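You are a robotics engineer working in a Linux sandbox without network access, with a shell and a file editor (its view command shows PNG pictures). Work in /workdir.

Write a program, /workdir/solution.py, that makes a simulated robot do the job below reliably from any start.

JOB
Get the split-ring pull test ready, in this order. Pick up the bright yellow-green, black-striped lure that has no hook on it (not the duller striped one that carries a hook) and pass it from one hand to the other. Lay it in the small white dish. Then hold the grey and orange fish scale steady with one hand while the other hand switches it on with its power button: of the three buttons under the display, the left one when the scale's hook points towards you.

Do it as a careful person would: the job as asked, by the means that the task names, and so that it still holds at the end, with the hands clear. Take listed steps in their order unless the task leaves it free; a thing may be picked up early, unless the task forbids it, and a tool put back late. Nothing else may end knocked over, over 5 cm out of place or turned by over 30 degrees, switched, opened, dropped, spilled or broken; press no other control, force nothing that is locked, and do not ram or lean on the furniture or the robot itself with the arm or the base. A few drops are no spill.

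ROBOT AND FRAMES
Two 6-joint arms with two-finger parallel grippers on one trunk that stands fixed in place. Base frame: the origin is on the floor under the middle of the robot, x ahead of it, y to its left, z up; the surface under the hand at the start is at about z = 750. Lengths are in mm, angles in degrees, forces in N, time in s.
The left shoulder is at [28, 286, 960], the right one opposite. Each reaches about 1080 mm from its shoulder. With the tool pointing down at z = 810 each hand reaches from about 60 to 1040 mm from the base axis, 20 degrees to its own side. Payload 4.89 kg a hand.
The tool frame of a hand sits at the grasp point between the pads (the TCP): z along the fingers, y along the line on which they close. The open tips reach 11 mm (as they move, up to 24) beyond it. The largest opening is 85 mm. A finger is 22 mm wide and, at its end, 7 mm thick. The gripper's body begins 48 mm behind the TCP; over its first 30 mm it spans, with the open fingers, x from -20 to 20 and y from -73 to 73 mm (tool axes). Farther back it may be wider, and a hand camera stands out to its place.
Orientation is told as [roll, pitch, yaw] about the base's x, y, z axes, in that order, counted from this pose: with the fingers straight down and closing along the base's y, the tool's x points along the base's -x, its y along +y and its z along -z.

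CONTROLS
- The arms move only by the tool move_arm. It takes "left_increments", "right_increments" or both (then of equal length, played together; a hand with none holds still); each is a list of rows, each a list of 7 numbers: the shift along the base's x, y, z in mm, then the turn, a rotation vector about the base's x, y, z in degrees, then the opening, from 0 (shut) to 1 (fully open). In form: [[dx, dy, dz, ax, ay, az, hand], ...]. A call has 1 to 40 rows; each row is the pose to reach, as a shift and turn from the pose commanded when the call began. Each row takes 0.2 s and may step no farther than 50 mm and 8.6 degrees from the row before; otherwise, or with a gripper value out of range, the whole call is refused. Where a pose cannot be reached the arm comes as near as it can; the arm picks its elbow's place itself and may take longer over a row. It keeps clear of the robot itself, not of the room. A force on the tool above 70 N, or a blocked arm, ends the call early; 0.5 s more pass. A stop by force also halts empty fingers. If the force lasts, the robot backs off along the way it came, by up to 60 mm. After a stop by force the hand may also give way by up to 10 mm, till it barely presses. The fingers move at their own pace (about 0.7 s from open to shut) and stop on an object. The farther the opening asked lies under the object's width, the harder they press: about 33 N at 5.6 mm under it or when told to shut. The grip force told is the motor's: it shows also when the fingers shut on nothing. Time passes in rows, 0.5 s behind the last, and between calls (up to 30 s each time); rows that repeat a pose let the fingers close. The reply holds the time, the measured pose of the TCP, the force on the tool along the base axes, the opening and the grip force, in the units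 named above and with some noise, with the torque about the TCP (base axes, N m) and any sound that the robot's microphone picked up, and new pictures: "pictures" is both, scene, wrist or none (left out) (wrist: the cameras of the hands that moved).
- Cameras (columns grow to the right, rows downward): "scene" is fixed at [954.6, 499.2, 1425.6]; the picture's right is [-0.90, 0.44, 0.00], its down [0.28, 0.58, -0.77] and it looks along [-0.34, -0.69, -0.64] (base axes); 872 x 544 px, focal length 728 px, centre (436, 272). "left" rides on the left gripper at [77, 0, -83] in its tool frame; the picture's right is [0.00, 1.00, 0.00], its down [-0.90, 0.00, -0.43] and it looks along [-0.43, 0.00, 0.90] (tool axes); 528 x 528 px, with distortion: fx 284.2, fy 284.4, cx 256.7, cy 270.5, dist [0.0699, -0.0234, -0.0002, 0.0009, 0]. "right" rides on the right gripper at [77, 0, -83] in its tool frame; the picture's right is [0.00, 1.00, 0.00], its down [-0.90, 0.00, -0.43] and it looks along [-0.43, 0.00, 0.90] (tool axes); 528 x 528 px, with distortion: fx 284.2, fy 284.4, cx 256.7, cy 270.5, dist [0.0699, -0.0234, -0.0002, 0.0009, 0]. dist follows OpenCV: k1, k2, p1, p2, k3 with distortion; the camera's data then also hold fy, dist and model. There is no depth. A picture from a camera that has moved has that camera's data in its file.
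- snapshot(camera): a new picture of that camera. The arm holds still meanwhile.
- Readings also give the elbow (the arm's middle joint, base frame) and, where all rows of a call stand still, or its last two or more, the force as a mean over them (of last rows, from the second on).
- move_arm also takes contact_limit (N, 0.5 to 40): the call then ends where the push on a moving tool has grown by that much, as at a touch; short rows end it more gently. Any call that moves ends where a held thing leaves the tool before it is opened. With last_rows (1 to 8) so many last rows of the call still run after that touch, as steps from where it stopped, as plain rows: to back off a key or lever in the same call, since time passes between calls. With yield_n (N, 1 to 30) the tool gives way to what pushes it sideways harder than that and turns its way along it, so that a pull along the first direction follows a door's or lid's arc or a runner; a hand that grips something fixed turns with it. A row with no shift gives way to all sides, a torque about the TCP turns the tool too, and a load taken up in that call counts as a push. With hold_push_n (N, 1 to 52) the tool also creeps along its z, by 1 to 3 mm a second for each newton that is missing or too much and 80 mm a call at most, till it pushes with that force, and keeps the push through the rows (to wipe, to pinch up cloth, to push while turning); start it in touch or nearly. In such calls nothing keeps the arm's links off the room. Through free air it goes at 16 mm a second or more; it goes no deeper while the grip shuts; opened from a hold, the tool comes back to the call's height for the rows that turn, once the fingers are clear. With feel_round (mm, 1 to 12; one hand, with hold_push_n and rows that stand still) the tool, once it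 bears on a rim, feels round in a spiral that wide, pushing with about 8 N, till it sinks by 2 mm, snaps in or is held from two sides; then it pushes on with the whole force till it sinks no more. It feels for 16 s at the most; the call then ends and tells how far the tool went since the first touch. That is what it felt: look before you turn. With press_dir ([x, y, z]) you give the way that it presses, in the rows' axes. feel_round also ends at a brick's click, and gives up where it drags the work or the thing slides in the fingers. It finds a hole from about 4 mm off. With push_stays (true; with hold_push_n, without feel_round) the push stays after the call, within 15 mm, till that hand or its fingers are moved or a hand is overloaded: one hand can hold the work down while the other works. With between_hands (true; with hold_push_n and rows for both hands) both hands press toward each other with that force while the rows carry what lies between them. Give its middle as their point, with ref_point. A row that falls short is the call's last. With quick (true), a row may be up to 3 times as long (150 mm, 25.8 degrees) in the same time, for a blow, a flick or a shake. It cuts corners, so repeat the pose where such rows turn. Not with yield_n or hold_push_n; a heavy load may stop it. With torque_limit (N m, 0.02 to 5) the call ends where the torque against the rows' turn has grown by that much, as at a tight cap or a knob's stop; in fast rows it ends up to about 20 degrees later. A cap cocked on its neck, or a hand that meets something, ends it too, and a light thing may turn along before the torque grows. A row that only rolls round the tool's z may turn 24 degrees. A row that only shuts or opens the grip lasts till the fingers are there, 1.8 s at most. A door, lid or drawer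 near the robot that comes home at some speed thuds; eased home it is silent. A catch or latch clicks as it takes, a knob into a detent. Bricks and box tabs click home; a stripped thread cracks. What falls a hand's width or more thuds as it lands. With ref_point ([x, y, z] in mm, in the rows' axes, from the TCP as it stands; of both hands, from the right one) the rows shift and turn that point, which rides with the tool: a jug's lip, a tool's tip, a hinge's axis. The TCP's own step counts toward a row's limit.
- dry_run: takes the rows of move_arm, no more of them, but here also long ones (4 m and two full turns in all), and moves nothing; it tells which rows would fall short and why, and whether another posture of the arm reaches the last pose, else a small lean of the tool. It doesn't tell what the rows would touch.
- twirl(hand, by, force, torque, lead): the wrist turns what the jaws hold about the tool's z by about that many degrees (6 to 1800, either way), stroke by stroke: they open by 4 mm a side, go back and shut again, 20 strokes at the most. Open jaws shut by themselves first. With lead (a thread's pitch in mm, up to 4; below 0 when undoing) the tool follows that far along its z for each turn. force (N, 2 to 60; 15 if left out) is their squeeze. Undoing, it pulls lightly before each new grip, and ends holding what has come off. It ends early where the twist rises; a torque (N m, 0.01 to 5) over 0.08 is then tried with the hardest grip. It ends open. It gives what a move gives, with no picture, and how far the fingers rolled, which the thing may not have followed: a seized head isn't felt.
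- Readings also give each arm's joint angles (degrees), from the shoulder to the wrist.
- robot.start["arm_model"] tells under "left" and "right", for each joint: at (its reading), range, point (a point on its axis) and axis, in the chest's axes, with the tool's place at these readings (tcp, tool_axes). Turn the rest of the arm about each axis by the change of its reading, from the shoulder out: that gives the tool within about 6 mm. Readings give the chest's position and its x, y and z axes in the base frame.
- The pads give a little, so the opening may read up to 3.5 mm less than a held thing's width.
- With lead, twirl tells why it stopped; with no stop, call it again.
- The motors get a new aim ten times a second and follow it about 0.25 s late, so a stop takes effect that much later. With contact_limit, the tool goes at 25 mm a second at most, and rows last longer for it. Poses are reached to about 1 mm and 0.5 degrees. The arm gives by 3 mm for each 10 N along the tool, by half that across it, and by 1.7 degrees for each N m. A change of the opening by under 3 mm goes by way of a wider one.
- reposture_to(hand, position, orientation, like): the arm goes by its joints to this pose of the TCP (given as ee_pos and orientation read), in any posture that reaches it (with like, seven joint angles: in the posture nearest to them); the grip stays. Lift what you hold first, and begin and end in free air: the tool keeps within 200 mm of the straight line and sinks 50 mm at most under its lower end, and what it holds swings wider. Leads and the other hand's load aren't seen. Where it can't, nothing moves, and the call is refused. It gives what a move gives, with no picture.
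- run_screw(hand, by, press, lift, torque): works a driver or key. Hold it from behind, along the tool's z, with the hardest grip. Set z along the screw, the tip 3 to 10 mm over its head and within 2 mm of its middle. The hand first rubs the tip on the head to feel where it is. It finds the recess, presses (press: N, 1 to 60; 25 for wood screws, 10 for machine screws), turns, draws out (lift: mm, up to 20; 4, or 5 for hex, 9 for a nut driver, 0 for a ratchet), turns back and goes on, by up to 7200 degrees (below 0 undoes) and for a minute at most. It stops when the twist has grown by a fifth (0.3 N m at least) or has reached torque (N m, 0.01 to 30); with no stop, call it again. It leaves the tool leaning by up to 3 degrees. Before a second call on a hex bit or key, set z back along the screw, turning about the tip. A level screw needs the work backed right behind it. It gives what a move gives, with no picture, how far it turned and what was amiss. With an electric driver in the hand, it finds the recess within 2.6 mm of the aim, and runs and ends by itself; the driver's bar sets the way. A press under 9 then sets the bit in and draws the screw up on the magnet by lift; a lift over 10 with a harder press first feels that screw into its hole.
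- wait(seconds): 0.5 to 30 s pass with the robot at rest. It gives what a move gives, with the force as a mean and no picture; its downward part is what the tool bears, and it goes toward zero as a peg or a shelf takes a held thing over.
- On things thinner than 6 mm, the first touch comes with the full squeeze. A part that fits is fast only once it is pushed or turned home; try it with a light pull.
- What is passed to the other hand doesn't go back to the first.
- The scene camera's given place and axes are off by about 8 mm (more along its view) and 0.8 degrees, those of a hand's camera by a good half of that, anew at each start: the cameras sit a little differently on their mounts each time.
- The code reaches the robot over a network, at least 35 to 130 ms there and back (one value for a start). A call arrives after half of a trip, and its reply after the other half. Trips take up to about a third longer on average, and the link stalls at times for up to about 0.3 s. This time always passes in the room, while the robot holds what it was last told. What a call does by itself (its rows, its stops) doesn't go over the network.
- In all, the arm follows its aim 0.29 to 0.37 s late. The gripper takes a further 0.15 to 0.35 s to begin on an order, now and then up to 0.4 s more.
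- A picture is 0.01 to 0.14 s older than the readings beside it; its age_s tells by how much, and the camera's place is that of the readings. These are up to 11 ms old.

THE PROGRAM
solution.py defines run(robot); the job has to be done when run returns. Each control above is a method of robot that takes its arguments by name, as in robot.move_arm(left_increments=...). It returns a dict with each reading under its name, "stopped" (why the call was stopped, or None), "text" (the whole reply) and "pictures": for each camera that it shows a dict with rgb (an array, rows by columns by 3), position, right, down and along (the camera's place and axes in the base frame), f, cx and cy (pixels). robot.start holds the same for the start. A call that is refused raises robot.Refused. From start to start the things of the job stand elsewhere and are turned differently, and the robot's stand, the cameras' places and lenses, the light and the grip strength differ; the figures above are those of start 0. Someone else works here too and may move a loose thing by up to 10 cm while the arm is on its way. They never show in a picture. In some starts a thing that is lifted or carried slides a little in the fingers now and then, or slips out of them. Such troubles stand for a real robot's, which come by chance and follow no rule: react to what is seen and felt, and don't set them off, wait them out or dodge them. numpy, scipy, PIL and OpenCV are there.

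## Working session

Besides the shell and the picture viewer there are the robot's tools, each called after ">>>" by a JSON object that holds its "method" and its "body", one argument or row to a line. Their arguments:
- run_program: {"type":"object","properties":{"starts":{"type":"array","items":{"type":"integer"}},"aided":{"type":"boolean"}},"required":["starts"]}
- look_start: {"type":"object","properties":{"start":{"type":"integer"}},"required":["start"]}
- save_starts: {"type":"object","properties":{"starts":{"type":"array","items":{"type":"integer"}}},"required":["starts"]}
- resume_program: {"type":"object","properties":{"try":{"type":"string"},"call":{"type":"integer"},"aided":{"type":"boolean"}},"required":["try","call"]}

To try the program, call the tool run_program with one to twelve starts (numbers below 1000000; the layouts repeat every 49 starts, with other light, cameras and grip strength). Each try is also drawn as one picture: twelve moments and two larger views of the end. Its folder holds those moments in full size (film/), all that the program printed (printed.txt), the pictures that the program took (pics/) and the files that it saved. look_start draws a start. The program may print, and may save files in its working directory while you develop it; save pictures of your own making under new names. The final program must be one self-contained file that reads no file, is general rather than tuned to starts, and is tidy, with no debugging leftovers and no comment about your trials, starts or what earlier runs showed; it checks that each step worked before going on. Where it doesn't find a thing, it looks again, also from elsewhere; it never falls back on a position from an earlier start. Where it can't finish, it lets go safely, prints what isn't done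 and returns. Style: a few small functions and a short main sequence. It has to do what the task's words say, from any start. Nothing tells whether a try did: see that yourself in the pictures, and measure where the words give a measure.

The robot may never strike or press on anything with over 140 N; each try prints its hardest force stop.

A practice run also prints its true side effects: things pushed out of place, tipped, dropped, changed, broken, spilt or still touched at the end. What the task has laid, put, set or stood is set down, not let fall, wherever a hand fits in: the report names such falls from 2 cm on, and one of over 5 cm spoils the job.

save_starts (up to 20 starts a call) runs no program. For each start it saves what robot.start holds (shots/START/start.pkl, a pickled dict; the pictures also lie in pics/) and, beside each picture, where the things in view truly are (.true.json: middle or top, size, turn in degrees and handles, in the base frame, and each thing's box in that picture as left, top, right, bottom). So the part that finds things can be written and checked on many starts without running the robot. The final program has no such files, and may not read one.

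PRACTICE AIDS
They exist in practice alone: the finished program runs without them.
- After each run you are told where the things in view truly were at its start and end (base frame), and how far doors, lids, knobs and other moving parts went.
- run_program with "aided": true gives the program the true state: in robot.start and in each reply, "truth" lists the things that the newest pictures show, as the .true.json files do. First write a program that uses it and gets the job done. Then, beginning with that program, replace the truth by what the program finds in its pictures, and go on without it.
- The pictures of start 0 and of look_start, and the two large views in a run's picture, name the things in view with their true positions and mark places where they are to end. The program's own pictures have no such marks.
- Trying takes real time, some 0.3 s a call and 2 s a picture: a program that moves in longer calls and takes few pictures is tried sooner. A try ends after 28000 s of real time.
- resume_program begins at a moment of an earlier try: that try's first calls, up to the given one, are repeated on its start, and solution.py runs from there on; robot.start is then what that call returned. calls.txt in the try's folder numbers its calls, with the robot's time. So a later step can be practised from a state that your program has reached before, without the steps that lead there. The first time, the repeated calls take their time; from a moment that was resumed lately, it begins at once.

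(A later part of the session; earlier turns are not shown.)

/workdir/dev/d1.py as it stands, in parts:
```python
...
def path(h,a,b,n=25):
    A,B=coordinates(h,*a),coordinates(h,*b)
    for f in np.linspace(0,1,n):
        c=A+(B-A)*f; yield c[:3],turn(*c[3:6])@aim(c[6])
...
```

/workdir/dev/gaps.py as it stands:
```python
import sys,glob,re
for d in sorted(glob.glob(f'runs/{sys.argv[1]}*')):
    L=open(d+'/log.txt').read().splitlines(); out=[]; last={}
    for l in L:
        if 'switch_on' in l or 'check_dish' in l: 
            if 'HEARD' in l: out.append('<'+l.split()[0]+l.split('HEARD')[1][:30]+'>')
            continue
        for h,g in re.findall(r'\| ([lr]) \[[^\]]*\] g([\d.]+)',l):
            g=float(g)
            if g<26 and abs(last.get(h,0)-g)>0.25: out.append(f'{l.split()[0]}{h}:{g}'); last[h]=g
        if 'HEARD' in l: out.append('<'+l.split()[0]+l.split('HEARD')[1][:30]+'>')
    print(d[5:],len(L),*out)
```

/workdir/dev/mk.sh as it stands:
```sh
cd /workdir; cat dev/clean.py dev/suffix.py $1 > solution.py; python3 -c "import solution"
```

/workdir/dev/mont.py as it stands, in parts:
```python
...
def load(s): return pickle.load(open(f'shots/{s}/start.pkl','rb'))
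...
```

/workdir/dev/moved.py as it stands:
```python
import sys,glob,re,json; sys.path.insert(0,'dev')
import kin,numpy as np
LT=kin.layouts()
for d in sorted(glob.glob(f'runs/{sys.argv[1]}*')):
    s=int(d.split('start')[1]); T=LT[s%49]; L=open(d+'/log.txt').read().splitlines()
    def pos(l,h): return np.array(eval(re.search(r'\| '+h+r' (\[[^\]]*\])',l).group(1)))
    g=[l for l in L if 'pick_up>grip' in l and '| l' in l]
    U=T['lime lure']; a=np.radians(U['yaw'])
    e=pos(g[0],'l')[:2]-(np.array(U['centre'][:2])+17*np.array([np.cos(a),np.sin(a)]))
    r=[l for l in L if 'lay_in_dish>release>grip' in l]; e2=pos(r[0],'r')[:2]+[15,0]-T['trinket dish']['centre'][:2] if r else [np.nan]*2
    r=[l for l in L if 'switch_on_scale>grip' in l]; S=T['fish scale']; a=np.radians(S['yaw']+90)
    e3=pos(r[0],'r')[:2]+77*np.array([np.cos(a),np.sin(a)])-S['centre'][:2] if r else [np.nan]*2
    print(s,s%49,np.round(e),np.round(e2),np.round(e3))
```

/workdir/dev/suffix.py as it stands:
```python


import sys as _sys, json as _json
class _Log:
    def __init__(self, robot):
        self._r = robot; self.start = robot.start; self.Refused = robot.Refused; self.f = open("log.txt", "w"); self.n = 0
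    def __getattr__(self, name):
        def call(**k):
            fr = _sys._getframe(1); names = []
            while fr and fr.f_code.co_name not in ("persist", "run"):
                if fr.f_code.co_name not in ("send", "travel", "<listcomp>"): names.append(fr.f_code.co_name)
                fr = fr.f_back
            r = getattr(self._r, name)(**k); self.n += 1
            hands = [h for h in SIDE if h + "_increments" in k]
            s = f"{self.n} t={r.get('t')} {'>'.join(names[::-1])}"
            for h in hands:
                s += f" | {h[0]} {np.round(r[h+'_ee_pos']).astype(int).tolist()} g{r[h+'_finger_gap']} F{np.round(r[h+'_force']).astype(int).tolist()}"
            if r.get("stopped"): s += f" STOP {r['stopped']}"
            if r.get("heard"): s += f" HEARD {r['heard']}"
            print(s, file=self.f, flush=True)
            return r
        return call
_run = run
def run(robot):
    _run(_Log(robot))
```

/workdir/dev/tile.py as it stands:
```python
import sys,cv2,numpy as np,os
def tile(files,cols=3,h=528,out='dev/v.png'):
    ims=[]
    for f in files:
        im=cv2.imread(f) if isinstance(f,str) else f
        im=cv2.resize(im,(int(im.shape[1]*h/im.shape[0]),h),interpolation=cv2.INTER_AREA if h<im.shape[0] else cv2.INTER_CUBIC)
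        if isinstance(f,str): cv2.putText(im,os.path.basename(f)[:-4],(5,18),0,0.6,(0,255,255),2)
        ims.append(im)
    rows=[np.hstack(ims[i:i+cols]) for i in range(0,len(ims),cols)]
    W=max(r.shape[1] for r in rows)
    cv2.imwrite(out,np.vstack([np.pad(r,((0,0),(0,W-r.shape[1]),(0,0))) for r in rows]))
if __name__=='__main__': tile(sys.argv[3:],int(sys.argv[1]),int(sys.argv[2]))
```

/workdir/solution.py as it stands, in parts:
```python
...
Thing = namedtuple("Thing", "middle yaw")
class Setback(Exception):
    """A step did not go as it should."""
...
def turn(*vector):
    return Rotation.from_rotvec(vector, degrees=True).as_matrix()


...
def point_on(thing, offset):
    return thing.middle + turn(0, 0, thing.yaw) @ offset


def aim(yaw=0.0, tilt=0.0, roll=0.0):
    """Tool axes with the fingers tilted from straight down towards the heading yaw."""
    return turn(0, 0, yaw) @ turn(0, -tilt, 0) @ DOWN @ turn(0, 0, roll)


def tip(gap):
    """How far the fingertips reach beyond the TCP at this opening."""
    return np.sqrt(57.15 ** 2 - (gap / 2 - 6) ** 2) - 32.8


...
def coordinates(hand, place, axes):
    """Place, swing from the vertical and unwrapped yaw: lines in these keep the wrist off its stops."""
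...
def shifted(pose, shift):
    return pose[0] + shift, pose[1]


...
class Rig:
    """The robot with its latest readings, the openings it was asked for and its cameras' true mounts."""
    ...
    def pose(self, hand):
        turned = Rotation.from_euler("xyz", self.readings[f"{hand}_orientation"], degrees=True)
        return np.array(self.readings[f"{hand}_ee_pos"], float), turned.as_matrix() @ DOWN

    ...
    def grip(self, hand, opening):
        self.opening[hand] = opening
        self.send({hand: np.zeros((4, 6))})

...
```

>>> {"method": "run_program", "body": {
  "starts": [213,240,224,228,231,211,198,222,239,243]
}}

```text
start 213: the program ran to its end; ended at 126 s after 63 calls; force stops 0; side effects: none; picture: runs/012_start213/film.png
truly, at the start (base frame, mm): lime lure middle [586.0, -44.0, 756.0], turned -41.0 degrees; trinket dish middle [708.0, -240.0, 762.0], turned -21.0 degrees; fish scale middle [1044.0, -55.0, 764.0], turned -111.0 degrees; scale power button middle [1045.0, -36.0, 780.0], slid to -0.0 (shut 0.0, open 2.0); treble hook middle [950.0, 146.0, 757.0], turned 170.0 degrees; treble hook middle [958.0, 96.0, 757.0], turned 175.0 degrees; shad lure middle [984.0, 131.0, 757.0], turned -99.0 degrees; scale hook middle [929.0, -9.0, 757.0], turned to -0.1 degrees (shut -100.0, open 100.0); charging cord middle [960.0, 465.0, 755.0]; earphone lead middle [1042.0, 326.0, 751.0]; small link pack middle [1017.0, 65.0, 754.0], turned -77.0 degrees
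truly, at the end (base frame, mm): lime lure middle [706.0, -241.0, 768.0], turned -3.0 degrees; trinket dish middle [708.0, -240.0, 762.0], turned -20.0 degrees; fish scale middle [1044.0, -55.0, 764.0], turned -111.0 degrees; scale power button middle [1044.0, -36.0, 780.0], slid to -0.0 (shut 0.0, open 2.0); laptop charger middle [625.0, 740.0, 800.0], turned -90.0 degrees; charging cord middle [960.0, 465.0, 755.0]
truly, parts that move: scale power button slides from 0 (shut) to 2 (open) mm: -0 at the start, -0 to 1.4 on the way, -0 at the end; scale hook turns from -100 (shut) to 100 (open) degrees: -0.1 at the start, -0.4 to 1.5 on the way, 1.1 at the end; battery lid turns from 0 (shut) to 120 (open) degrees: -0 at the start, -0 to -0 on the way, -0 at the end; scale unit button slides from 0 (shut) to 2 (open) mm: -0 at the start, -0 to -0 on the way, -0 at the end; scale zero button slides from 0 (shut) to 2 (open) mm: -0 at the start, -0 to -0 on the way, -0 at the end; link pack lid turns from 0 (shut) to 170 (open) degrees: -0 at the start, -0 to -0 on the way, -0 at the end; scroll wheel turns from 0 (shut) to 360 (open) degrees: 0 at the start, 0 to 0 on the way, 0 at the end; battery lid catch turns from 0 (shut) to 30 (open) degrees: -0 at the start, -0 to -0 on the way, -0 at the end
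Done.

start 240: the program ran to its end; ended at 137 s after 63 calls; force stops 0; side effects: none; picture: runs/012_start240/film.png
truly, at the start (base frame, mm): lime lure middle [613.0, 293.0, 756.0], turned -162.0 degrees; trinket dish middle [682.0, 47.0, 762.0], turned -114.0 degrees; fish scale middle [966.0, -6.0, 764.0], turned -115.0 degrees; scale power button middle [967.0, 12.0, 780.0], slid to -0.0 (shut 0.0, open 2.0); treble hook middle [950.0, 196.0, 757.0], turned 170.0 degrees; scale hook middle [853.0, 47.0, 757.0], turned to -0.1 degrees (shut -100.0, open 100.0); treble hook middle [958.0, 146.0, 757.0], turned 175.0 degrees
truly, at the end (base frame, mm): lime lure middle [681.0, 46.0, 768.0], turned 1.0 degrees; trinket dish middle [680.0, 47.0, 762.0], turned -114.0 degrees; fish scale middle [967.0, -6.0, 764.0], turned -114.0 degrees; scale power button middle [968.0, 13.0, 780.0], slid to -0.0 (shut 0.0, open 2.0); treble hook middle [950.0, 196.0, 757.0], turned 170.0 degrees; charging cord middle [960.0, 515.0, 755.0]; scale hook middle [854.0, 46.0, 757.0], turned to -2.7 degrees (shut -100.0, open 100.0); treble hook middle [958.0, 146.0, 757.0], turned 175.0 degrees
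truly, parts that move: scale power button slides from 0 (shut) to 2 (open) mm: -0 at the start, -0 to 1.5 on the way, -0 at the end; scale hook turns from -100 (shut) to 100 (open) degrees: -0.1 at the start, -4.3 to -0.1 on the way, -2.7 at the end; battery lid turns from 0 (shut) to 120 (open) degrees: -0 at the start, -0 to -0 on the way, -0 at the end; scale unit button slides from 0 (shut) to 2 (open) mm: -0 at the start, -0 to -0 on the way, -0 at the end; scale zero button slides from 0 (shut) to 2 (open) mm: -0 at the start, -0 to -0 on the way, -0 at the end; link pack lid turns from 0 (shut) to 170 (open) degrees: -0 at the start, -0 to -0 on the way, -0 at the end; scale ring turns from -100 (shut) to 100 (open) degrees: 15.1 at the start, 15.1 to 15.1 on the way, 15.1 at the end; load stem slides from -1 (shut) to 6 (open) mm: -0 at the start, -0 to -0 on the way, -0 at the end
Done.

start 224: the program ran to its end; ended at 125 s after 63 calls; force stops 0; side effects: none; picture: runs/012_start224/film.png
truly, at the start (base frame, mm): lime lure middle [781.0, 35.0, 756.0], turned 42.0 degrees; trinket dish middle [656.0, -232.0, 762.0], turned 31.0 degrees; fish scale middle [1032.0, -48.0, 764.0], turned -82.0 degrees; scale power button middle [1023.0, -31.0, 780.0], slid to -0.0 (shut 0.0, open 2.0); treble hook middle [950.0, 146.0, 757.0], turned 170.0 degrees; treble hook middle [958.0, 96.0, 757.0], turned 175.0 degrees; shad lure middle [984.0, 131.0, 757.0], turned -99.0 degrees; charging cord middle [960.0, 465.0, 755.0]; earphone lead middle [1042.0, 326.0, 751.0]
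truly, at the end (base frame, mm): lime lure middle [657.0, -233.0, 768.0], turned 1.0 degrees; trinket dish middle [656.0, -232.0, 762.0], turned 31.0 degrees; fish scale middle [1033.0, -49.0, 764.0], turned -82.0 degrees; scale power button middle [1024.0, -32.0, 780.0], slid to -0.0 (shut 0.0, open 2.0); charging cord middle [960.0, 465.0, 755.0]
truly, parts that move: scale power button slides from 0 (shut) to 2 (open) mm: -0 at the start, -0 to 1.4 on the way, -0 at the end; scale hook turns from -100 (shut) to 100 (open) degrees: -0.1 at the start, -0.1 to 0.7 on the way, 0.5 at the end; battery lid turns from 0 (shut) to 120 (open) degrees: -0 at the start, -0 to -0 on the way, -0 at the end; scale zero button slides from 0 (shut) to 2 (open) mm: -0 at the start, -0 to -0 on the way, -0 at the end; scale unit button slides from 0 (shut) to 2 (open) mm: -0 at the start, -0 to -0 on the way, -0 at the end; link pack lid turns from 0 (shut) to 170 (open) degrees: -0 at the start, -0 to -0 on the way, -0 at the end; scroll wheel turns from 0 (shut) to 360 (open) degrees: 0 at the start, 0 to 0 on the way, 0 at the end; scale ring turns from -100 (shut) to 100 (open) degrees: 15.1 at the start, 15 to 15.1 on the way, 15.1 at the end
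Done.

start 228: the program ran to its end; ended at 129 s after 63 calls; force stops 0; side effects: none; picture: runs/012_start228/film.png
truly, at the start (base frame, mm): lime lure middle [763.0, 188.0, 756.0], turned 124.0 degrees; trinket dish middle [773.0, 33.0, 762.0], turned -135.0 degrees; fish scale middle [1033.0, 11.0, 764.0], turned -88.0 degrees; scale power button middle [1026.0, 29.0, 780.0], slid to -0.0 (shut 0.0, open 2.0); treble hook middle [950.0, 196.0, 757.0], turned 170.0 degrees
truly, at the end (base frame, mm): lime lure middle [773.0, 33.0, 768.0], turned 0.0 degrees; trinket dish middle [772.0, 33.0, 762.0], turned -134.0 degrees; fish scale middle [1033.0, 12.0, 764.0], turned -89.0 degrees; scale power button middle [1026.0, 29.0, 780.0], slid to -0.0 (shut 0.0, open 2.0); treble hook middle [950.0, 196.0, 757.0], turned 170.0 degrees; charging cord middle [960.0, 515.0, 755.0]; treble hook middle [958.0, 146.0, 757.0], turned 175.0 degrees
truly, parts that move: scale power button slides from 0 (shut) to 2 (open) mm: -0 at the start, -0 to 1.4 on the way, -0 at the end; scale hook turns from -100 (shut) to 100 (open) degrees: -0.1 at the start, -0.1 to 2 on the way, 1.6 at the end; load stem slides from -1 (shut) to 6 (open) mm: -0 at the start, -0 to -0 on the way, 0 at the end; battery lid turns from 0 (shut) to 120 (open) degrees: -0 at the start, -0 to -0 on the way, -0 at the end; link pack lid turns from 0 (shut) to 170 (open) degrees: -0 at the start, -0 to -0 on the way, -0 at the end; scale zero button slides from 0 (shut) to 2 (open) mm: -0 at the start, -0 to -0 on the way, -0 at the end; scale unit button slides from 0 (shut) to 2 (open) mm: -0 at the start, -0 to -0 on the way, -0 at the end; scale ring turns from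 -100 (shut) to 100 (open) degrees: 15.1 at the start, 15 to 15.1 on the way, 15.1 at the end
Done.

start 231: the program ran to its end; ended at 123 s after 63 calls; force stops 0; side effects: none; picture: runs/012_start231/film.png
truly, at the start (base frame, mm): lime lure middle [596.0, 102.0, 756.0], turned 104.0 degrees; trinket dish middle [725.0, 39.0, 762.0], turned 80.0 degrees; fish scale middle [1005.0, -85.0, 764.0], turned -91.0 degrees; scale power button middle [998.0, -68.0, 780.0], slid to -0.0 (shut 0.0, open 2.0); scale hook middle [881.0, -83.0, 757.0], turned to -0.1 degrees (shut -100.0, open 100.0); battery lid middle [950.0, -85.0, 778.0], turned to -0.0 degrees (shut 0.0, open 120.0)
truly, at the end (base frame, mm): lime lure middle [724.0, 40.0, 768.0], turned 2.0 degrees; trinket dish middle [724.0, 39.0, 762.0], turned 79.0 degrees; fish scale middle [1005.0, -85.0, 764.0], turned -91.0 degrees; scale power button middle [999.0, -67.0, 780.0], slid to -0.0 (shut 0.0, open 2.0); laptop charger middle [625.0, 740.0, 800.0], turned -90.0 degrees; charging cord middle [960.0, 465.0, 755.0]
truly, parts that move: scale power button slides from 0 (shut) to 2 (open) mm: -0 at the start, -0 to 1.4 on the way, -0 at the end; scale hook turns from -100 (shut) to 100 (open) degrees: -0.1 at the start, -0.1 to 1.6 on the way, 1.2 at the end; battery lid turns from 0 (shut) to 120 (open) degrees: -0 at the start, -0 to -0 on the way, -0 at the end; scale unit button slides from 0 (shut) to 2 (open) mm: -0 at the start, -0 to -0 on the way, -0 at the end; scale zero button slides from 0 (shut) to 2 (open) mm: -0 at the start, -0 to -0 on the way, -0 at the end; link pack lid turns from 0 (shut) to 170 (open) degrees: -0 at the start, -0 to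 -0 on the way, -0 at the end; link pack catch turns from 0 (shut) to 30 (open) degrees: -0 at the start, -0 to -0 on the way, -0 at the end; scale ring turns from -100 (shut) to 100 (open) degrees: 15.1 at the start, 15 to 15.1 on the way, 15.1 at the end
Done.

start 211: the program ran to its end; ended at 128 s after 63 calls; force stops 0; side effects: none; picture: runs/012_start211/film.png
truly, at the start (base frame, mm): lime lure middle [685.0, 282.0, 756.0], turned 19.0 degrees; trinket dish middle [792.0, -375.0, 762.0], turned -35.0 degrees; fish scale middle [1001.0, 8.0, 764.0], turned -106.0 degrees; scale power button middle [1000.0, 27.0, 780.0], slid to -0.0 (shut 0.0, open 2.0); treble hook middle [950.0, 196.0, 757.0], turned 170.0 degrees; scale hook middle [882.0, 44.0, 757.0], turned to -0.1 degrees (shut -100.0, open 100.0); treble hook middle [958.0, 146.0, 757.0], turned 175.0 degrees; scale ring middle [908.0, 36.0, 764.0], turned to 15.1 degrees (shut -100.0, open 100.0); shad lure middle [984.0, 181.0, 757.0], turned -99.0 degrees; load stem middle [918.0, 33.0, 764.0], slid to -0.0 (shut -1.0, open 6.0); battery lid middle [949.0, 24.0, 778.0], turned to -0.0 degrees (shut 0.0, open 120.0)
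truly, at the end (base frame, mm): lime lure middle [788.0, -377.0, 768.0], turned 3.0 degrees; trinket dish middle [790.0, -375.0, 762.0], turned -36.0 degrees; fish scale middle [1002.0, 9.0, 764.0], turned -107.0 degrees; scale power button middle [1001.0, 27.0, 780.0], slid to -0.0 (shut 0.0, open 2.0); charging cord middle [960.0, 515.0, 755.0]
truly, parts that move: scale power button slides from 0 (shut) to 2 (open) mm: -0 at the start, -0 to 1.4 on the way, -0 at the end; scale hook turns from -100 (shut) to 100 (open) degrees: -0.1 at the start, -0.1 to 3.1 on the way, 2.8 at the end; scale ring turns from -100 (shut) to 100 (open) degrees: 15.1 at the start, 15 to 15.1 on the way, 15.1 at the end; load stem slides from -1 (shut) to 6 (open) mm: -0 at the start, -0 to -0 on the way, -0 at the end; battery lid turns from 0 (shut) to 120 (open) degrees: -0 at the start, -0 to -0 on the way, -0 at the end; link pack lid turns from 0 (shut) to 170 (open) degrees: -0 at the start, -0 to -0 on the way, -0 at the end; scale zero button slides from 0 (shut) to 2 (open) mm: -0 at the start, -0 to -0 on the way, -0 at the end; scale unit button slides from 0 (shut) to 2 (open) mm: -0 at the start, -0 to -0 on the way, -0 at the end
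Done.

start 198: the program ran to its end; ended at 123 s after 63 calls; force stops 0; side effects: none; picture: runs/012_start198/film.png
truly, at the start (base frame, mm): lime lure middle [758.0, 248.0, 756.0], turned -86.0 degrees; trinket dish middle [732.0, -211.0, 762.0], turned -92.0 degrees; fish scale middle [929.0, 0.0, 764.0], turned -65.0 degrees; scale power button middle [915.0, 13.0, 780.0], slid to -0.0 (shut 0.0, open 2.0); scale hook middle [816.0, -51.0, 757.0], turned to -0.1 degrees (shut -100.0, open 100.0); scale ring middle [840.0, -41.0, 764.0], turned to 15.1 degrees (shut -100.0, open 100.0); load stem middle [850.0, -36.0, 764.0], slid to -0.0 (shut -1.0, open 6.0); battery lid middle [879.0, -23.0, 778.0], turned to -0.0 degrees (shut 0.0, open 120.0); treble hook middle [900.0, 196.0, 757.0], turned 170.0 degrees; treble hook middle [908.0, 146.0, 757.0], turned 175.0 degrees; scale unit button middle [930.0, -19.0, 780.0], slid to -0.0 (shut 0.0, open 2.0); scale zero button middle [923.0, -3.0, 780.0], slid to -0.0 (shut 0.0, open 2.0); shad lure middle [934.0, 181.0, 757.0], turned -99.0 degrees; mouse pad middle [1009.0, -195.0, 751.0], turned -91.0 degrees; computer mouse middle [1028.0, -173.0, 771.0], turned -80.0 degrees
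truly, at the end (base frame, mm): lime lure middle [728.0, -210.0, 768.0], turned 2.0 degrees; trinket dish middle [731.0, -211.0, 762.0], turned -90.0 degrees; fish scale middle [931.0, 1.0, 764.0], turned -65.0 degrees; scale power button middle [917.0, 14.0, 780.0], slid to -0.0 (shut 0.0, open 2.0); treble hook middle [900.0, 196.0, 757.0], turned 170.0 degrees; charging cord middle [910.0, 515.0, 755.0]; treble hook middle [908.0, 146.0, 757.0], turned 175.0 degrees; shad lure middle [934.0, 181.0, 757.0], turned -99.0 degrees; split ring middle [922.0, 145.0, 756.0], turned 175.0 degrees; earphone lead middle [992.0, 376.0, 751.0]
truly, parts that move: scale power button slides from 0 (shut) to 2 (open) mm: -0 at the start, -0 to 1.5 on the way, -0 at the end; scale hook turns from -100 (shut) to 100 (open) degrees: -0.1 at the start, -0.1 to 1 on the way, 0.4 at the end; scale ring turns from -100 (shut) to 100 (open) degrees: 15.1 at the start, 15 to 15.1 on the way, 15.1 at the end; load stem slides from -1 (shut) to 6 (open) mm: -0 at the start, -0 to -0 on the way, -0 at the end; battery lid turns from 0 (shut) to 120 (open) degrees: -0 at the start, -0 to -0 on the way, -0 at the end; scale unit button slides from 0 (shut) to 2 (open) mm: -0 at the start, -0 to -0 on the way, -0 at the end; scale zero button slides from 0 (shut) to 2 (open) mm: -0 at the start, -0 to -0 on the way, -0 at the end; link pack lid turns from 0 (shut) to 170 (open) degrees: -0 at the start, -0 to -0 on the way, -0 at the end
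Done.

start 222: the program ran to its end; ended at 134 s after 65 calls; force stops 0; side effects: none; picture: runs/012_start222/film.png
truly, at the start (base frame, mm): lime lure middle [478.0, 165.0, 756.0], turned 135.0 degrees; trinket dish middle [661.0, 23.0, 762.0], turned -107.0 degrees; fish scale middle [882.0, -41.0, 764.0], turned -109.0 degrees; scale power button middle [882.0, -22.0, 780.0], slid to -0.0 (shut 0.0, open 2.0); scale hook middle [765.0, -1.0, 757.0], turned to -0.1 degrees (shut -100.0, open 100.0); scale ring middle [790.0, -10.0, 764.0], turned to 15.1 degrees (shut -100.0, open 100.0); battery lid middle [830.0, -24.0, 778.0], turned to -0.0 degrees (shut 0.0, open 120.0); charging cord middle [860.0, 465.0, 755.0]; scale unit button middle [870.0, -56.0, 780.0], slid to -0.0 (shut 0.0, open 2.0); scale zero button middle [876.0, -39.0, 780.0], slid to -0.0 (shut 0.0, open 2.0); lamp shade middle [1014.0, 399.0, 999.0], turned to -0.0 degrees (shut -35.0, open 50.0); earbud middle [935.0, 437.0, 756.0], turned 125.0 degrees; treble hook middle [850.0, 146.0, 757.0], turned 170.0 degrees; earphone lead middle [942.0, 326.0, 751.0]; left earbud cord middle [956.0, 379.0, 753.0]; mouse pad middle [959.0, -245.0, 751.0], turned -91.0 degrees
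truly, at the end (base frame, mm): lime lure middle [660.0, 26.0, 768.0], turned 3.0 degrees; trinket dish middle [660.0, 23.0, 762.0], turned -106.0 degrees; fish scale middle [883.0, -43.0, 764.0], turned -107.0 degrees; scale power button middle [882.0, -24.0, 780.0], slid to -0.0 (shut 0.0, open 2.0); charging cord middle [860.0, 465.0, 755.0]; treble hook middle [850.0, 146.0, 757.0], turned 170.0 degrees; earphone lead middle [942.0, 326.0, 751.0]; earbud middle [935.0, 437.0, 756.0], turned 125.0 degrees; shad lure middle [884.0, 131.0, 757.0], turned -99.0 degrees; left earbud cord middle [956.0, 379.0, 753.0]; treble hook middle [858.0, 96.0, 757.0], turned 175.0 degrees; laptop charger middle [525.0, 740.0, 800.0], turned -90.0 degrees; lamp shade middle [1014.0, 399.0, 999.0], turned to -0.0 degrees (shut -35.0, open 50.0); micro usb plug middle [974.0, 454.0, 754.0], turned 80.0 degrees; scale hook middle [766.0, -3.0, 757.0], turned to -5.1 degrees (shut -100.0, open 100.0); lamp cord middle [921.0, 595.0, 784.0]
truly, parts that move: scale power button slides from 0 (shut) to 2 (open) mm: -0 at the start, -0 to 1.4 on the way, -0 at the end; scale hook turns from -100 (shut) to 100 (open) degrees: -0.1 at the start, -6.2 to -0.1 on the way, -5.1 at the end; scale ring turns from -100 (shut) to 100 (open) degrees: 15.1 at the start, 15.1 to 15.2 on the way, 15.1 at the end; battery lid turns from 0 (shut) to 120 (open) degrees: -0 at the start, -0 to -0 on the way, -0 at the end; scale unit button slides from 0 (shut) to 2 (open) mm: -0 at the start, -0 to -0 on the way, -0 at the end; scale zero button slides from 0 (shut) to 2 (open) mm: -0 at the start, -0 to -0 on the way, -0 at the end; lamp shade turns from -35 (shut) to 50 (open) degrees: -0 at the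 start, -0 to -0 on the way, -0 at the end; link pack lid turns from 0 (shut) to 170 (open) degrees: -0 at the start, -0 to -0 on the way, -0 at the end
Done.

start 239: the program ran to its end; ended at 123 s after 63 calls; force stops 0; side effects: none; picture: runs/012_start239/film.png
truly, at the start (base frame, mm): lime lure middle [767.0, 257.0, 756.0], turned 170.0 degrees; trinket dish middle [558.0, -220.0, 762.0], turned 76.0 degrees; fish scale middle [955.0, -35.0, 764.0], turned -91.0 degrees; scale power button middle [948.0, -18.0, 780.0], slid to -0.0 (shut 0.0, open 2.0); scale hook middle [831.0, -33.0, 757.0], turned to -0.1 degrees (shut -100.0, open 100.0); treble hook middle [900.0, 196.0, 757.0], turned 170.0 degrees; treble hook middle [908.0, 146.0, 757.0], turned 175.0 degrees
truly, at the end (base frame, mm): lime lure middle [558.0, -218.0, 768.0], turned 1.0 degrees; trinket dish middle [558.0, -220.0, 762.0], turned 76.0 degrees; fish scale middle [955.0, -35.0, 764.0], turned -91.0 degrees; scale power button middle [949.0, -18.0, 780.0], slid to -0.0 (shut 0.0, open 2.0); treble hook middle [900.0, 196.0, 757.0], turned 170.0 degrees; treble hook middle [908.0, 146.0, 757.0], turned 175.0 degrees; shad lure middle [934.0, 181.0, 757.0], turned -99.0 degrees
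truly, parts that move: scale power button slides from 0 (shut) to 2 (open) mm: -0 at the start, -0 to 1.4 on the way, -0 at the end; scale hook turns from -100 (shut) to 100 (open) degrees: -0.1 at the start, -0.1 to 1.5 on the way, 0.6 at the end; battery lid turns from 0 (shut) to 120 (open) degrees: -0 at the start, -0 to -0 on the way, -0 at the end; scale zero button slides from 0 (shut) to 2 (open) mm: -0 at the start, -0 to -0 on the way, -0 at the end; scale unit button slides from 0 (shut) to 2 (open) mm: -0 at the start, -0 to -0 on the way, -0 at the end; scroll wheel turns from 0 (shut) to 360 (open) degrees: 0 at the start, 0 to 0 on the way, 0 at the end; battery lid catch turns from 0 (shut) to 30 (open) degrees: -0 at the start, -0 to -0 on the way, -0 at the end; scale ring turns from -100 (shut) to 100 (open) degrees: 15.1 at the start, 15 to 15.4 on the way, 15.1 at the end
Done.

start 243: the program ran to its end; ended at 124 s after 63 calls; force stops 0; side effects: none; picture: runs/012_start243/film.png
truly, at the start (base frame, mm): lime lure middle [532.0, 256.0, 756.0], turned -86.0 degrees; trinket dish middle [523.0, 60.0, 762.0], turned -14.0 degrees; fish scale middle [890.0, -4.0, 764.0], turned -85.0 degrees; scale power button middle [882.0, 13.0, 780.0], slid to -0.0 (shut 0.0, open 2.0); scale hook middle [766.0, -14.0, 757.0], turned to -0.1 degrees (shut -100.0, open 100.0); scale ring middle [793.0, -12.0, 764.0], turned to 15.1 degrees (shut -100.0, open 100.0); load stem middle [803.0, -11.0, 764.0], slid to -0.0 (shut -1.0, open 6.0); battery lid middle [836.0, -9.0, 778.0], turned to -0.0 degrees (shut 0.0, open 120.0); scale unit button middle [885.0, -22.0, 780.0], slid to -0.0 (shut 0.0, open 2.0); scale zero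 button middle [883.0, -4.0, 780.0], slid to -0.0 (shut 0.0, open 2.0); treble hook middle [850.0, 196.0, 757.0], turned 170.0 degrees; treble hook middle [858.0, 146.0, 757.0], turned 175.0 degrees; computer mouse middle [978.0, -173.0, 771.0], turned -80.0 degrees; mouse pad middle [959.0, -195.0, 751.0], turned -91.0 degrees; shad lure middle [884.0, 181.0, 757.0], turned -99.0 degrees; charging cord middle [860.0, 515.0, 755.0]
truly, at the end (base frame, mm): lime lure middle [521.0, 60.0, 768.0], turned 4.0 degrees; trinket dish middle [522.0, 60.0, 762.0], turned -14.0 degrees; fish scale middle [892.0, -4.0, 764.0], turned -85.0 degrees; scale power button middle [884.0, 13.0, 780.0], slid to -0.0 (shut 0.0, open 2.0); treble hook middle [850.0, 196.0, 757.0], turned 170.0 degrees; charging cord middle [860.0, 515.0, 755.0]; treble hook middle [858.0, 146.0, 757.0], turned 175.0 degrees; shad lure middle [884.0, 181.0, 757.0], turned -99.0 degrees; scale hook middle [769.0, -14.0, 757.0], turned to -0.2 degrees (shut -100.0, open 100.0); small link pack middle [917.0, 115.0, 754.0], turned -77.0 degrees; pliers middle [992.0, -552.0, 758.0], turned -82.0 degrees; small breakaway link middle [944.0, 132.0, 753.0], turned -57.0 degrees; scale ring middle [795.0, -12.0, 764.0], turned to 15.1 degrees (shut -100.0, open 100.0); load stem middle [806.0, -11.0, 764.0], slid to -0.0 (shut -1.0, open 6.0)
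truly, parts that move: scale power button slides from 0 (shut) to 2 (open) mm: -0 at the start, -0 to 1.4 on the way, -0 at the end; scale hook turns from -100 (shut) to 100 (open) degrees: -0.1 at the start, -1.8 to -0 on the way, -0.2 at the end; scale ring turns from -100 (shut) to 100 (open) degrees: 15.1 at the start, 15.1 to 15.5 on the way, 15.1 at the end; load stem slides from -1 (shut) to 6 (open) mm: -0 at the start, -0 to -0 on the way, -0 at the end; battery lid turns from 0 (shut) to 120 (open) degrees: -0 at the start, -0 to -0 on the way, -0 at the end; scale unit button slides from 0 (shut) to 2 (open) mm: -0 at the start, -0 to -0 on the way, -0 at the end; scale zero button slides from 0 (shut) to 2 (open) mm: -0 at the start, -0 to -0 on the way, -0 at the end; link pack lid turns from 0 (shut) to 170 (open) degrees: -0 at the start, -0 to -0 on the way, -0 at the end
Done.
```

```bash
cd /workdir; python3 dev/gaps.py 012; python3 dev/moved.py 012
cat > dev/ends.py <<'E'
import sys,glob,cv2; sys.path.insert(0,'dev')
from tile import tile
ims=[]
D=sorted(sum([glob.glob(f'runs/{a}*') for a in sys.argv[1:]],[]))
for d in D:
    f=sorted(glob.glob(d+'/pics/*_right.png'))[-1]; im=cv2.imread(f)[30:330,110:410].copy(); cv2.putText(im,d.split('start')[1],(4,24),0,.9,(255,255,0),2); ims.append(im)
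    f=sorted(glob.glob(d+'/pics/*_left.png'))[-1]; im=cv2.imread(f)[100:400,20:320].copy(); ims.append(im)
tile(ims,8,150)
E
python3 dev/ends.py 012
```

```text
012_start198 63 12l:17.2 19r:19.7 <46 click> 61l:0.0
012_start211 63 12l:16.4 14l:16.0 19r:19.7 <46 click> 61l:0.0
012_start213 63 12l:17.7 19r:19.7 <46 click> 61l:0.2
012_start222 65 14l:17.9 21r:19.1 <48 click> 63l:0.0
012_start224 63 12l:16.8 19r:19.7 <46 click> 61l:0.1
012_start228 63 12l:17.3 19r:19.0 <46 click, click> 61l:0.0
012_start231 63 12l:17.3 19r:19.4 <46 click> 61l:0.0
012_start239 63 12l:16.8 19r:19.3 <46 click> 61l:0.3
012_start240 63 12l:17.2 14l:15.7 19r:18.8 <46 click> 61l:0.1
012_start243 63 12l:17.5 14l:16.9 19r:19.7 27r:19.1 <46 click> 61l:0.0
198 2 [ 3. -0.] [-2.  1.] [-2.  1.]
211 15 [2. 4.] [-2.  0.] [-1.  3.]
213 17 [2. 4.] [-2. -1.] [-0.  0.]
222 26 [-2. -5.] [-3.  1.] [-3. -3.]
224 28 [-2.  5.] [1. 0.] [-1.  1.]
228 32 [-2. -2.] [-2.  0.] [-2.  2.]
231 35 [-2. -0.] [-1.  1.] [-0. -0.]
239 43 [-1. -1.] [-1.  1.] [-1. -0.]
240 44 [ 0. -2.] [-2.  0.] [-4. -2.]
243 47 [4. 1.] [-1.  0.] [-3. -1.]
```

View /workdir/dev/v.png

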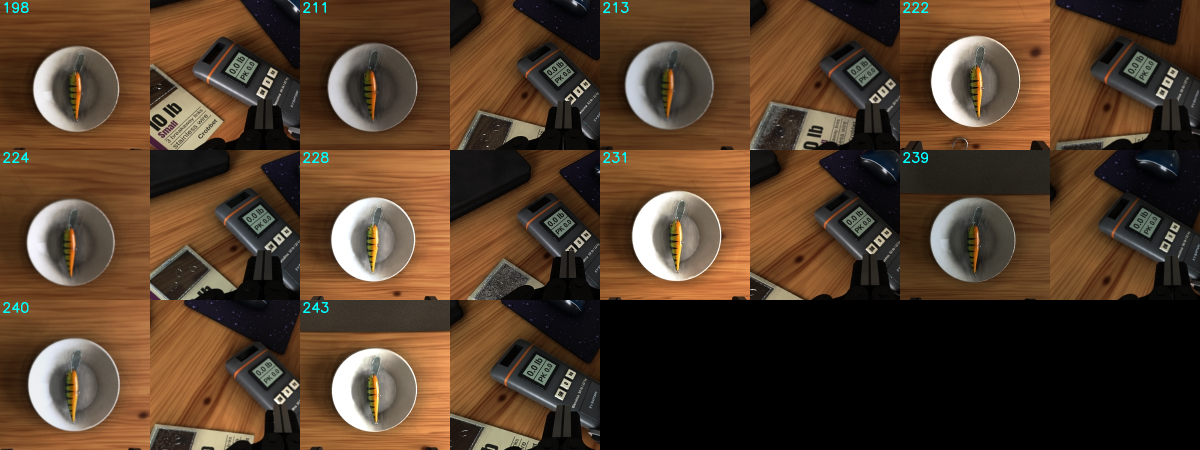

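```bash
cd /workdir; cat > dev/faults_body.py <<'E'

def _arm_faults(names):
    G = globals(); fired = set()
    def once(n):
        if n in names and n not in fired:
            fired.add(n); print("FAULT", n); return True
    def drop(rig, hand):
        rig.grip(hand, 45); rig.grip(hand, 0)
    def caller():
        return _sys._getframe(2).f_code.co_name
    move0, search0, home0, grip0, above0, lay0 = Rig.move, search, home_in, Rig.grip, from_above, lay_in_dish
    def move(rig, goals, **o):
        c = caller()
        if c == "pass_lure" and len(goals) == 2:
            if once("mid"):
                a, b = coordinates("left", *rig.pose("left")), coordinates("left", *goals["left"]); m = (a + b) / 2
                move0(rig, {"left": (m[:3], turn(*m[3:6]) @ aim(m[6]))}); drop(rig, "left"); raise Setback("slip")
            if once("indish"):
                d = search0(rig, "left", find_dish, "dish")
                d, _ = home0(rig, "left", find_dish, d, lambda d: {"left": (np.r_[d.middle[:2], 880], rig.pose("left")[1])})
                move0(rig, {"left": (np.r_[d.middle[:2], 815] - 17 * rig.pose("left")[1][:, 0], rig.pose("left")[1])}); drop(rig, "left"); raise Setback("slip")
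            move0(rig, goals, **o)
            if once("meet"): drop(rig, "left"); raise Setback("slip")
            return
        if c == "lay_in_dish" and once("after"):
            move0(rig, goals, **o); drop(rig, "right"); return
        if c == "put_down" and once("overdish"):
            drop(rig, "right"); raise Setback("slip")
        if c == "pass_lure" and o and once("miss"):
            goals = {"right": shifted(goals["right"], -30 * goals["right"][1][:, 2])}
        move0(rig, goals, **o)
    def search_(rig, hand, find, name):
        if "blind" in names:
            rig.overview = dict(rig.overview, rgb=rig.overview["rgb"] * 0 + 60)
        t = search0(rig, hand, find, name)
        for key, off in (("farA", [-70, 70, 0]), ("farB", [20, -98, 0]), ("farC", [-98, -20, 0])):
            if key in names and (key, name) not in fired:
                fired.add((key, name)); t = Thing(t.middle + off, t.yaw + (25 if name != "dish" else 0))
        return t
    def home(rig, hand, find, thing, goals_for, **o):
        c = caller(); t, p = home0(rig, hand, find, thing, goals_for, **o)
        for key, off in (("lateA", [0, 24, 0]), ("lateB", [-35, -45, 0])):
            if key in names and c in ("pick_up", "lay_in_dish", "switch_on_scale") and (key, c) not in fired:
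                fired.add((key, c)); t = Thing(point_on(t, off), t.yaw)
        return t, p
    def above(hand, target, yaw):
        place, axes = above0(hand, target, yaw)
        if hand == "left":
            for key, (pitch, dx, dz) in dict(pitchP=(20, 0, 0), pitchN=(-20, 0, 0), slideP=(0, 9, 0), slideN=(0, -8, 0)).items():
                if key in names and not G.get("_tries", 0) > 1:
                    t = place + tip(19) * axes[:, 2] + dx * axes[:, 0]; axes = axes @ turn(0, pitch, 0); place = t - tip(19) * axes[:, 2]
        return place, axes
    pick0 = pick_up
    def pick(rig, hand):
        G["_tries"] = G.get("_tries", 0) + 1; pick0(rig, hand)
    Rig.move = move; G.update(search=search_, home_in=home, from_above=above, pick_up=pick)
_run2 = run
def run(robot):
    p = np.r_[robot.start["left_ee_pos"], robot.start["right_ee_pos"]]
    _arm_faults(min(_PLAN, key=lambda e: np.linalg.norm(p - e[0]))[1].split("+"))
    _run2(robot)
E
cat > dev/plan.py <<'E'
import sys,pickle,os
P=[]
for a in sys.argv[1:]:
    s,n=a.split(':'); d=pickle.load(open(f'shots/{s}/start.pkl','rb')); P.append((list(d['left_ee_pos'])+list(d['right_ee_pos']),n))
open('dev/faults.py','w').write(f'\n_PLAN = {P!r}\n'+open('dev/faults_body.py').read())
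os.system('sh dev/mk.sh dev/faults.py')
E
python3 dev/plan.py 1:mid+overdish 3:meet+farA 12:indish+after 8:lateA+pitchP 9:lateB+pitchN 19:blind+miss 20:farB+slideP 22:farC+slideN; grep -n _PLAN solution.py | cut -c1-200
```

```text
580:_PLAN = [([675.1, 241.9, 987.0, 616.7, -258.0, 1047.0], 'mid+overdish'), ([521.5, 205.6, 979.3, 600.4, -294.1, 1014.6], 'meet+farA'), ([682.5, 206.9, 965.7, 532.8, -173.5, 1037.9], 'indish+after')
640:    _arm_faults(min(_PLAN, key=lambda e: np.linalg.norm(p - e[0]))[1].split("+"))
```

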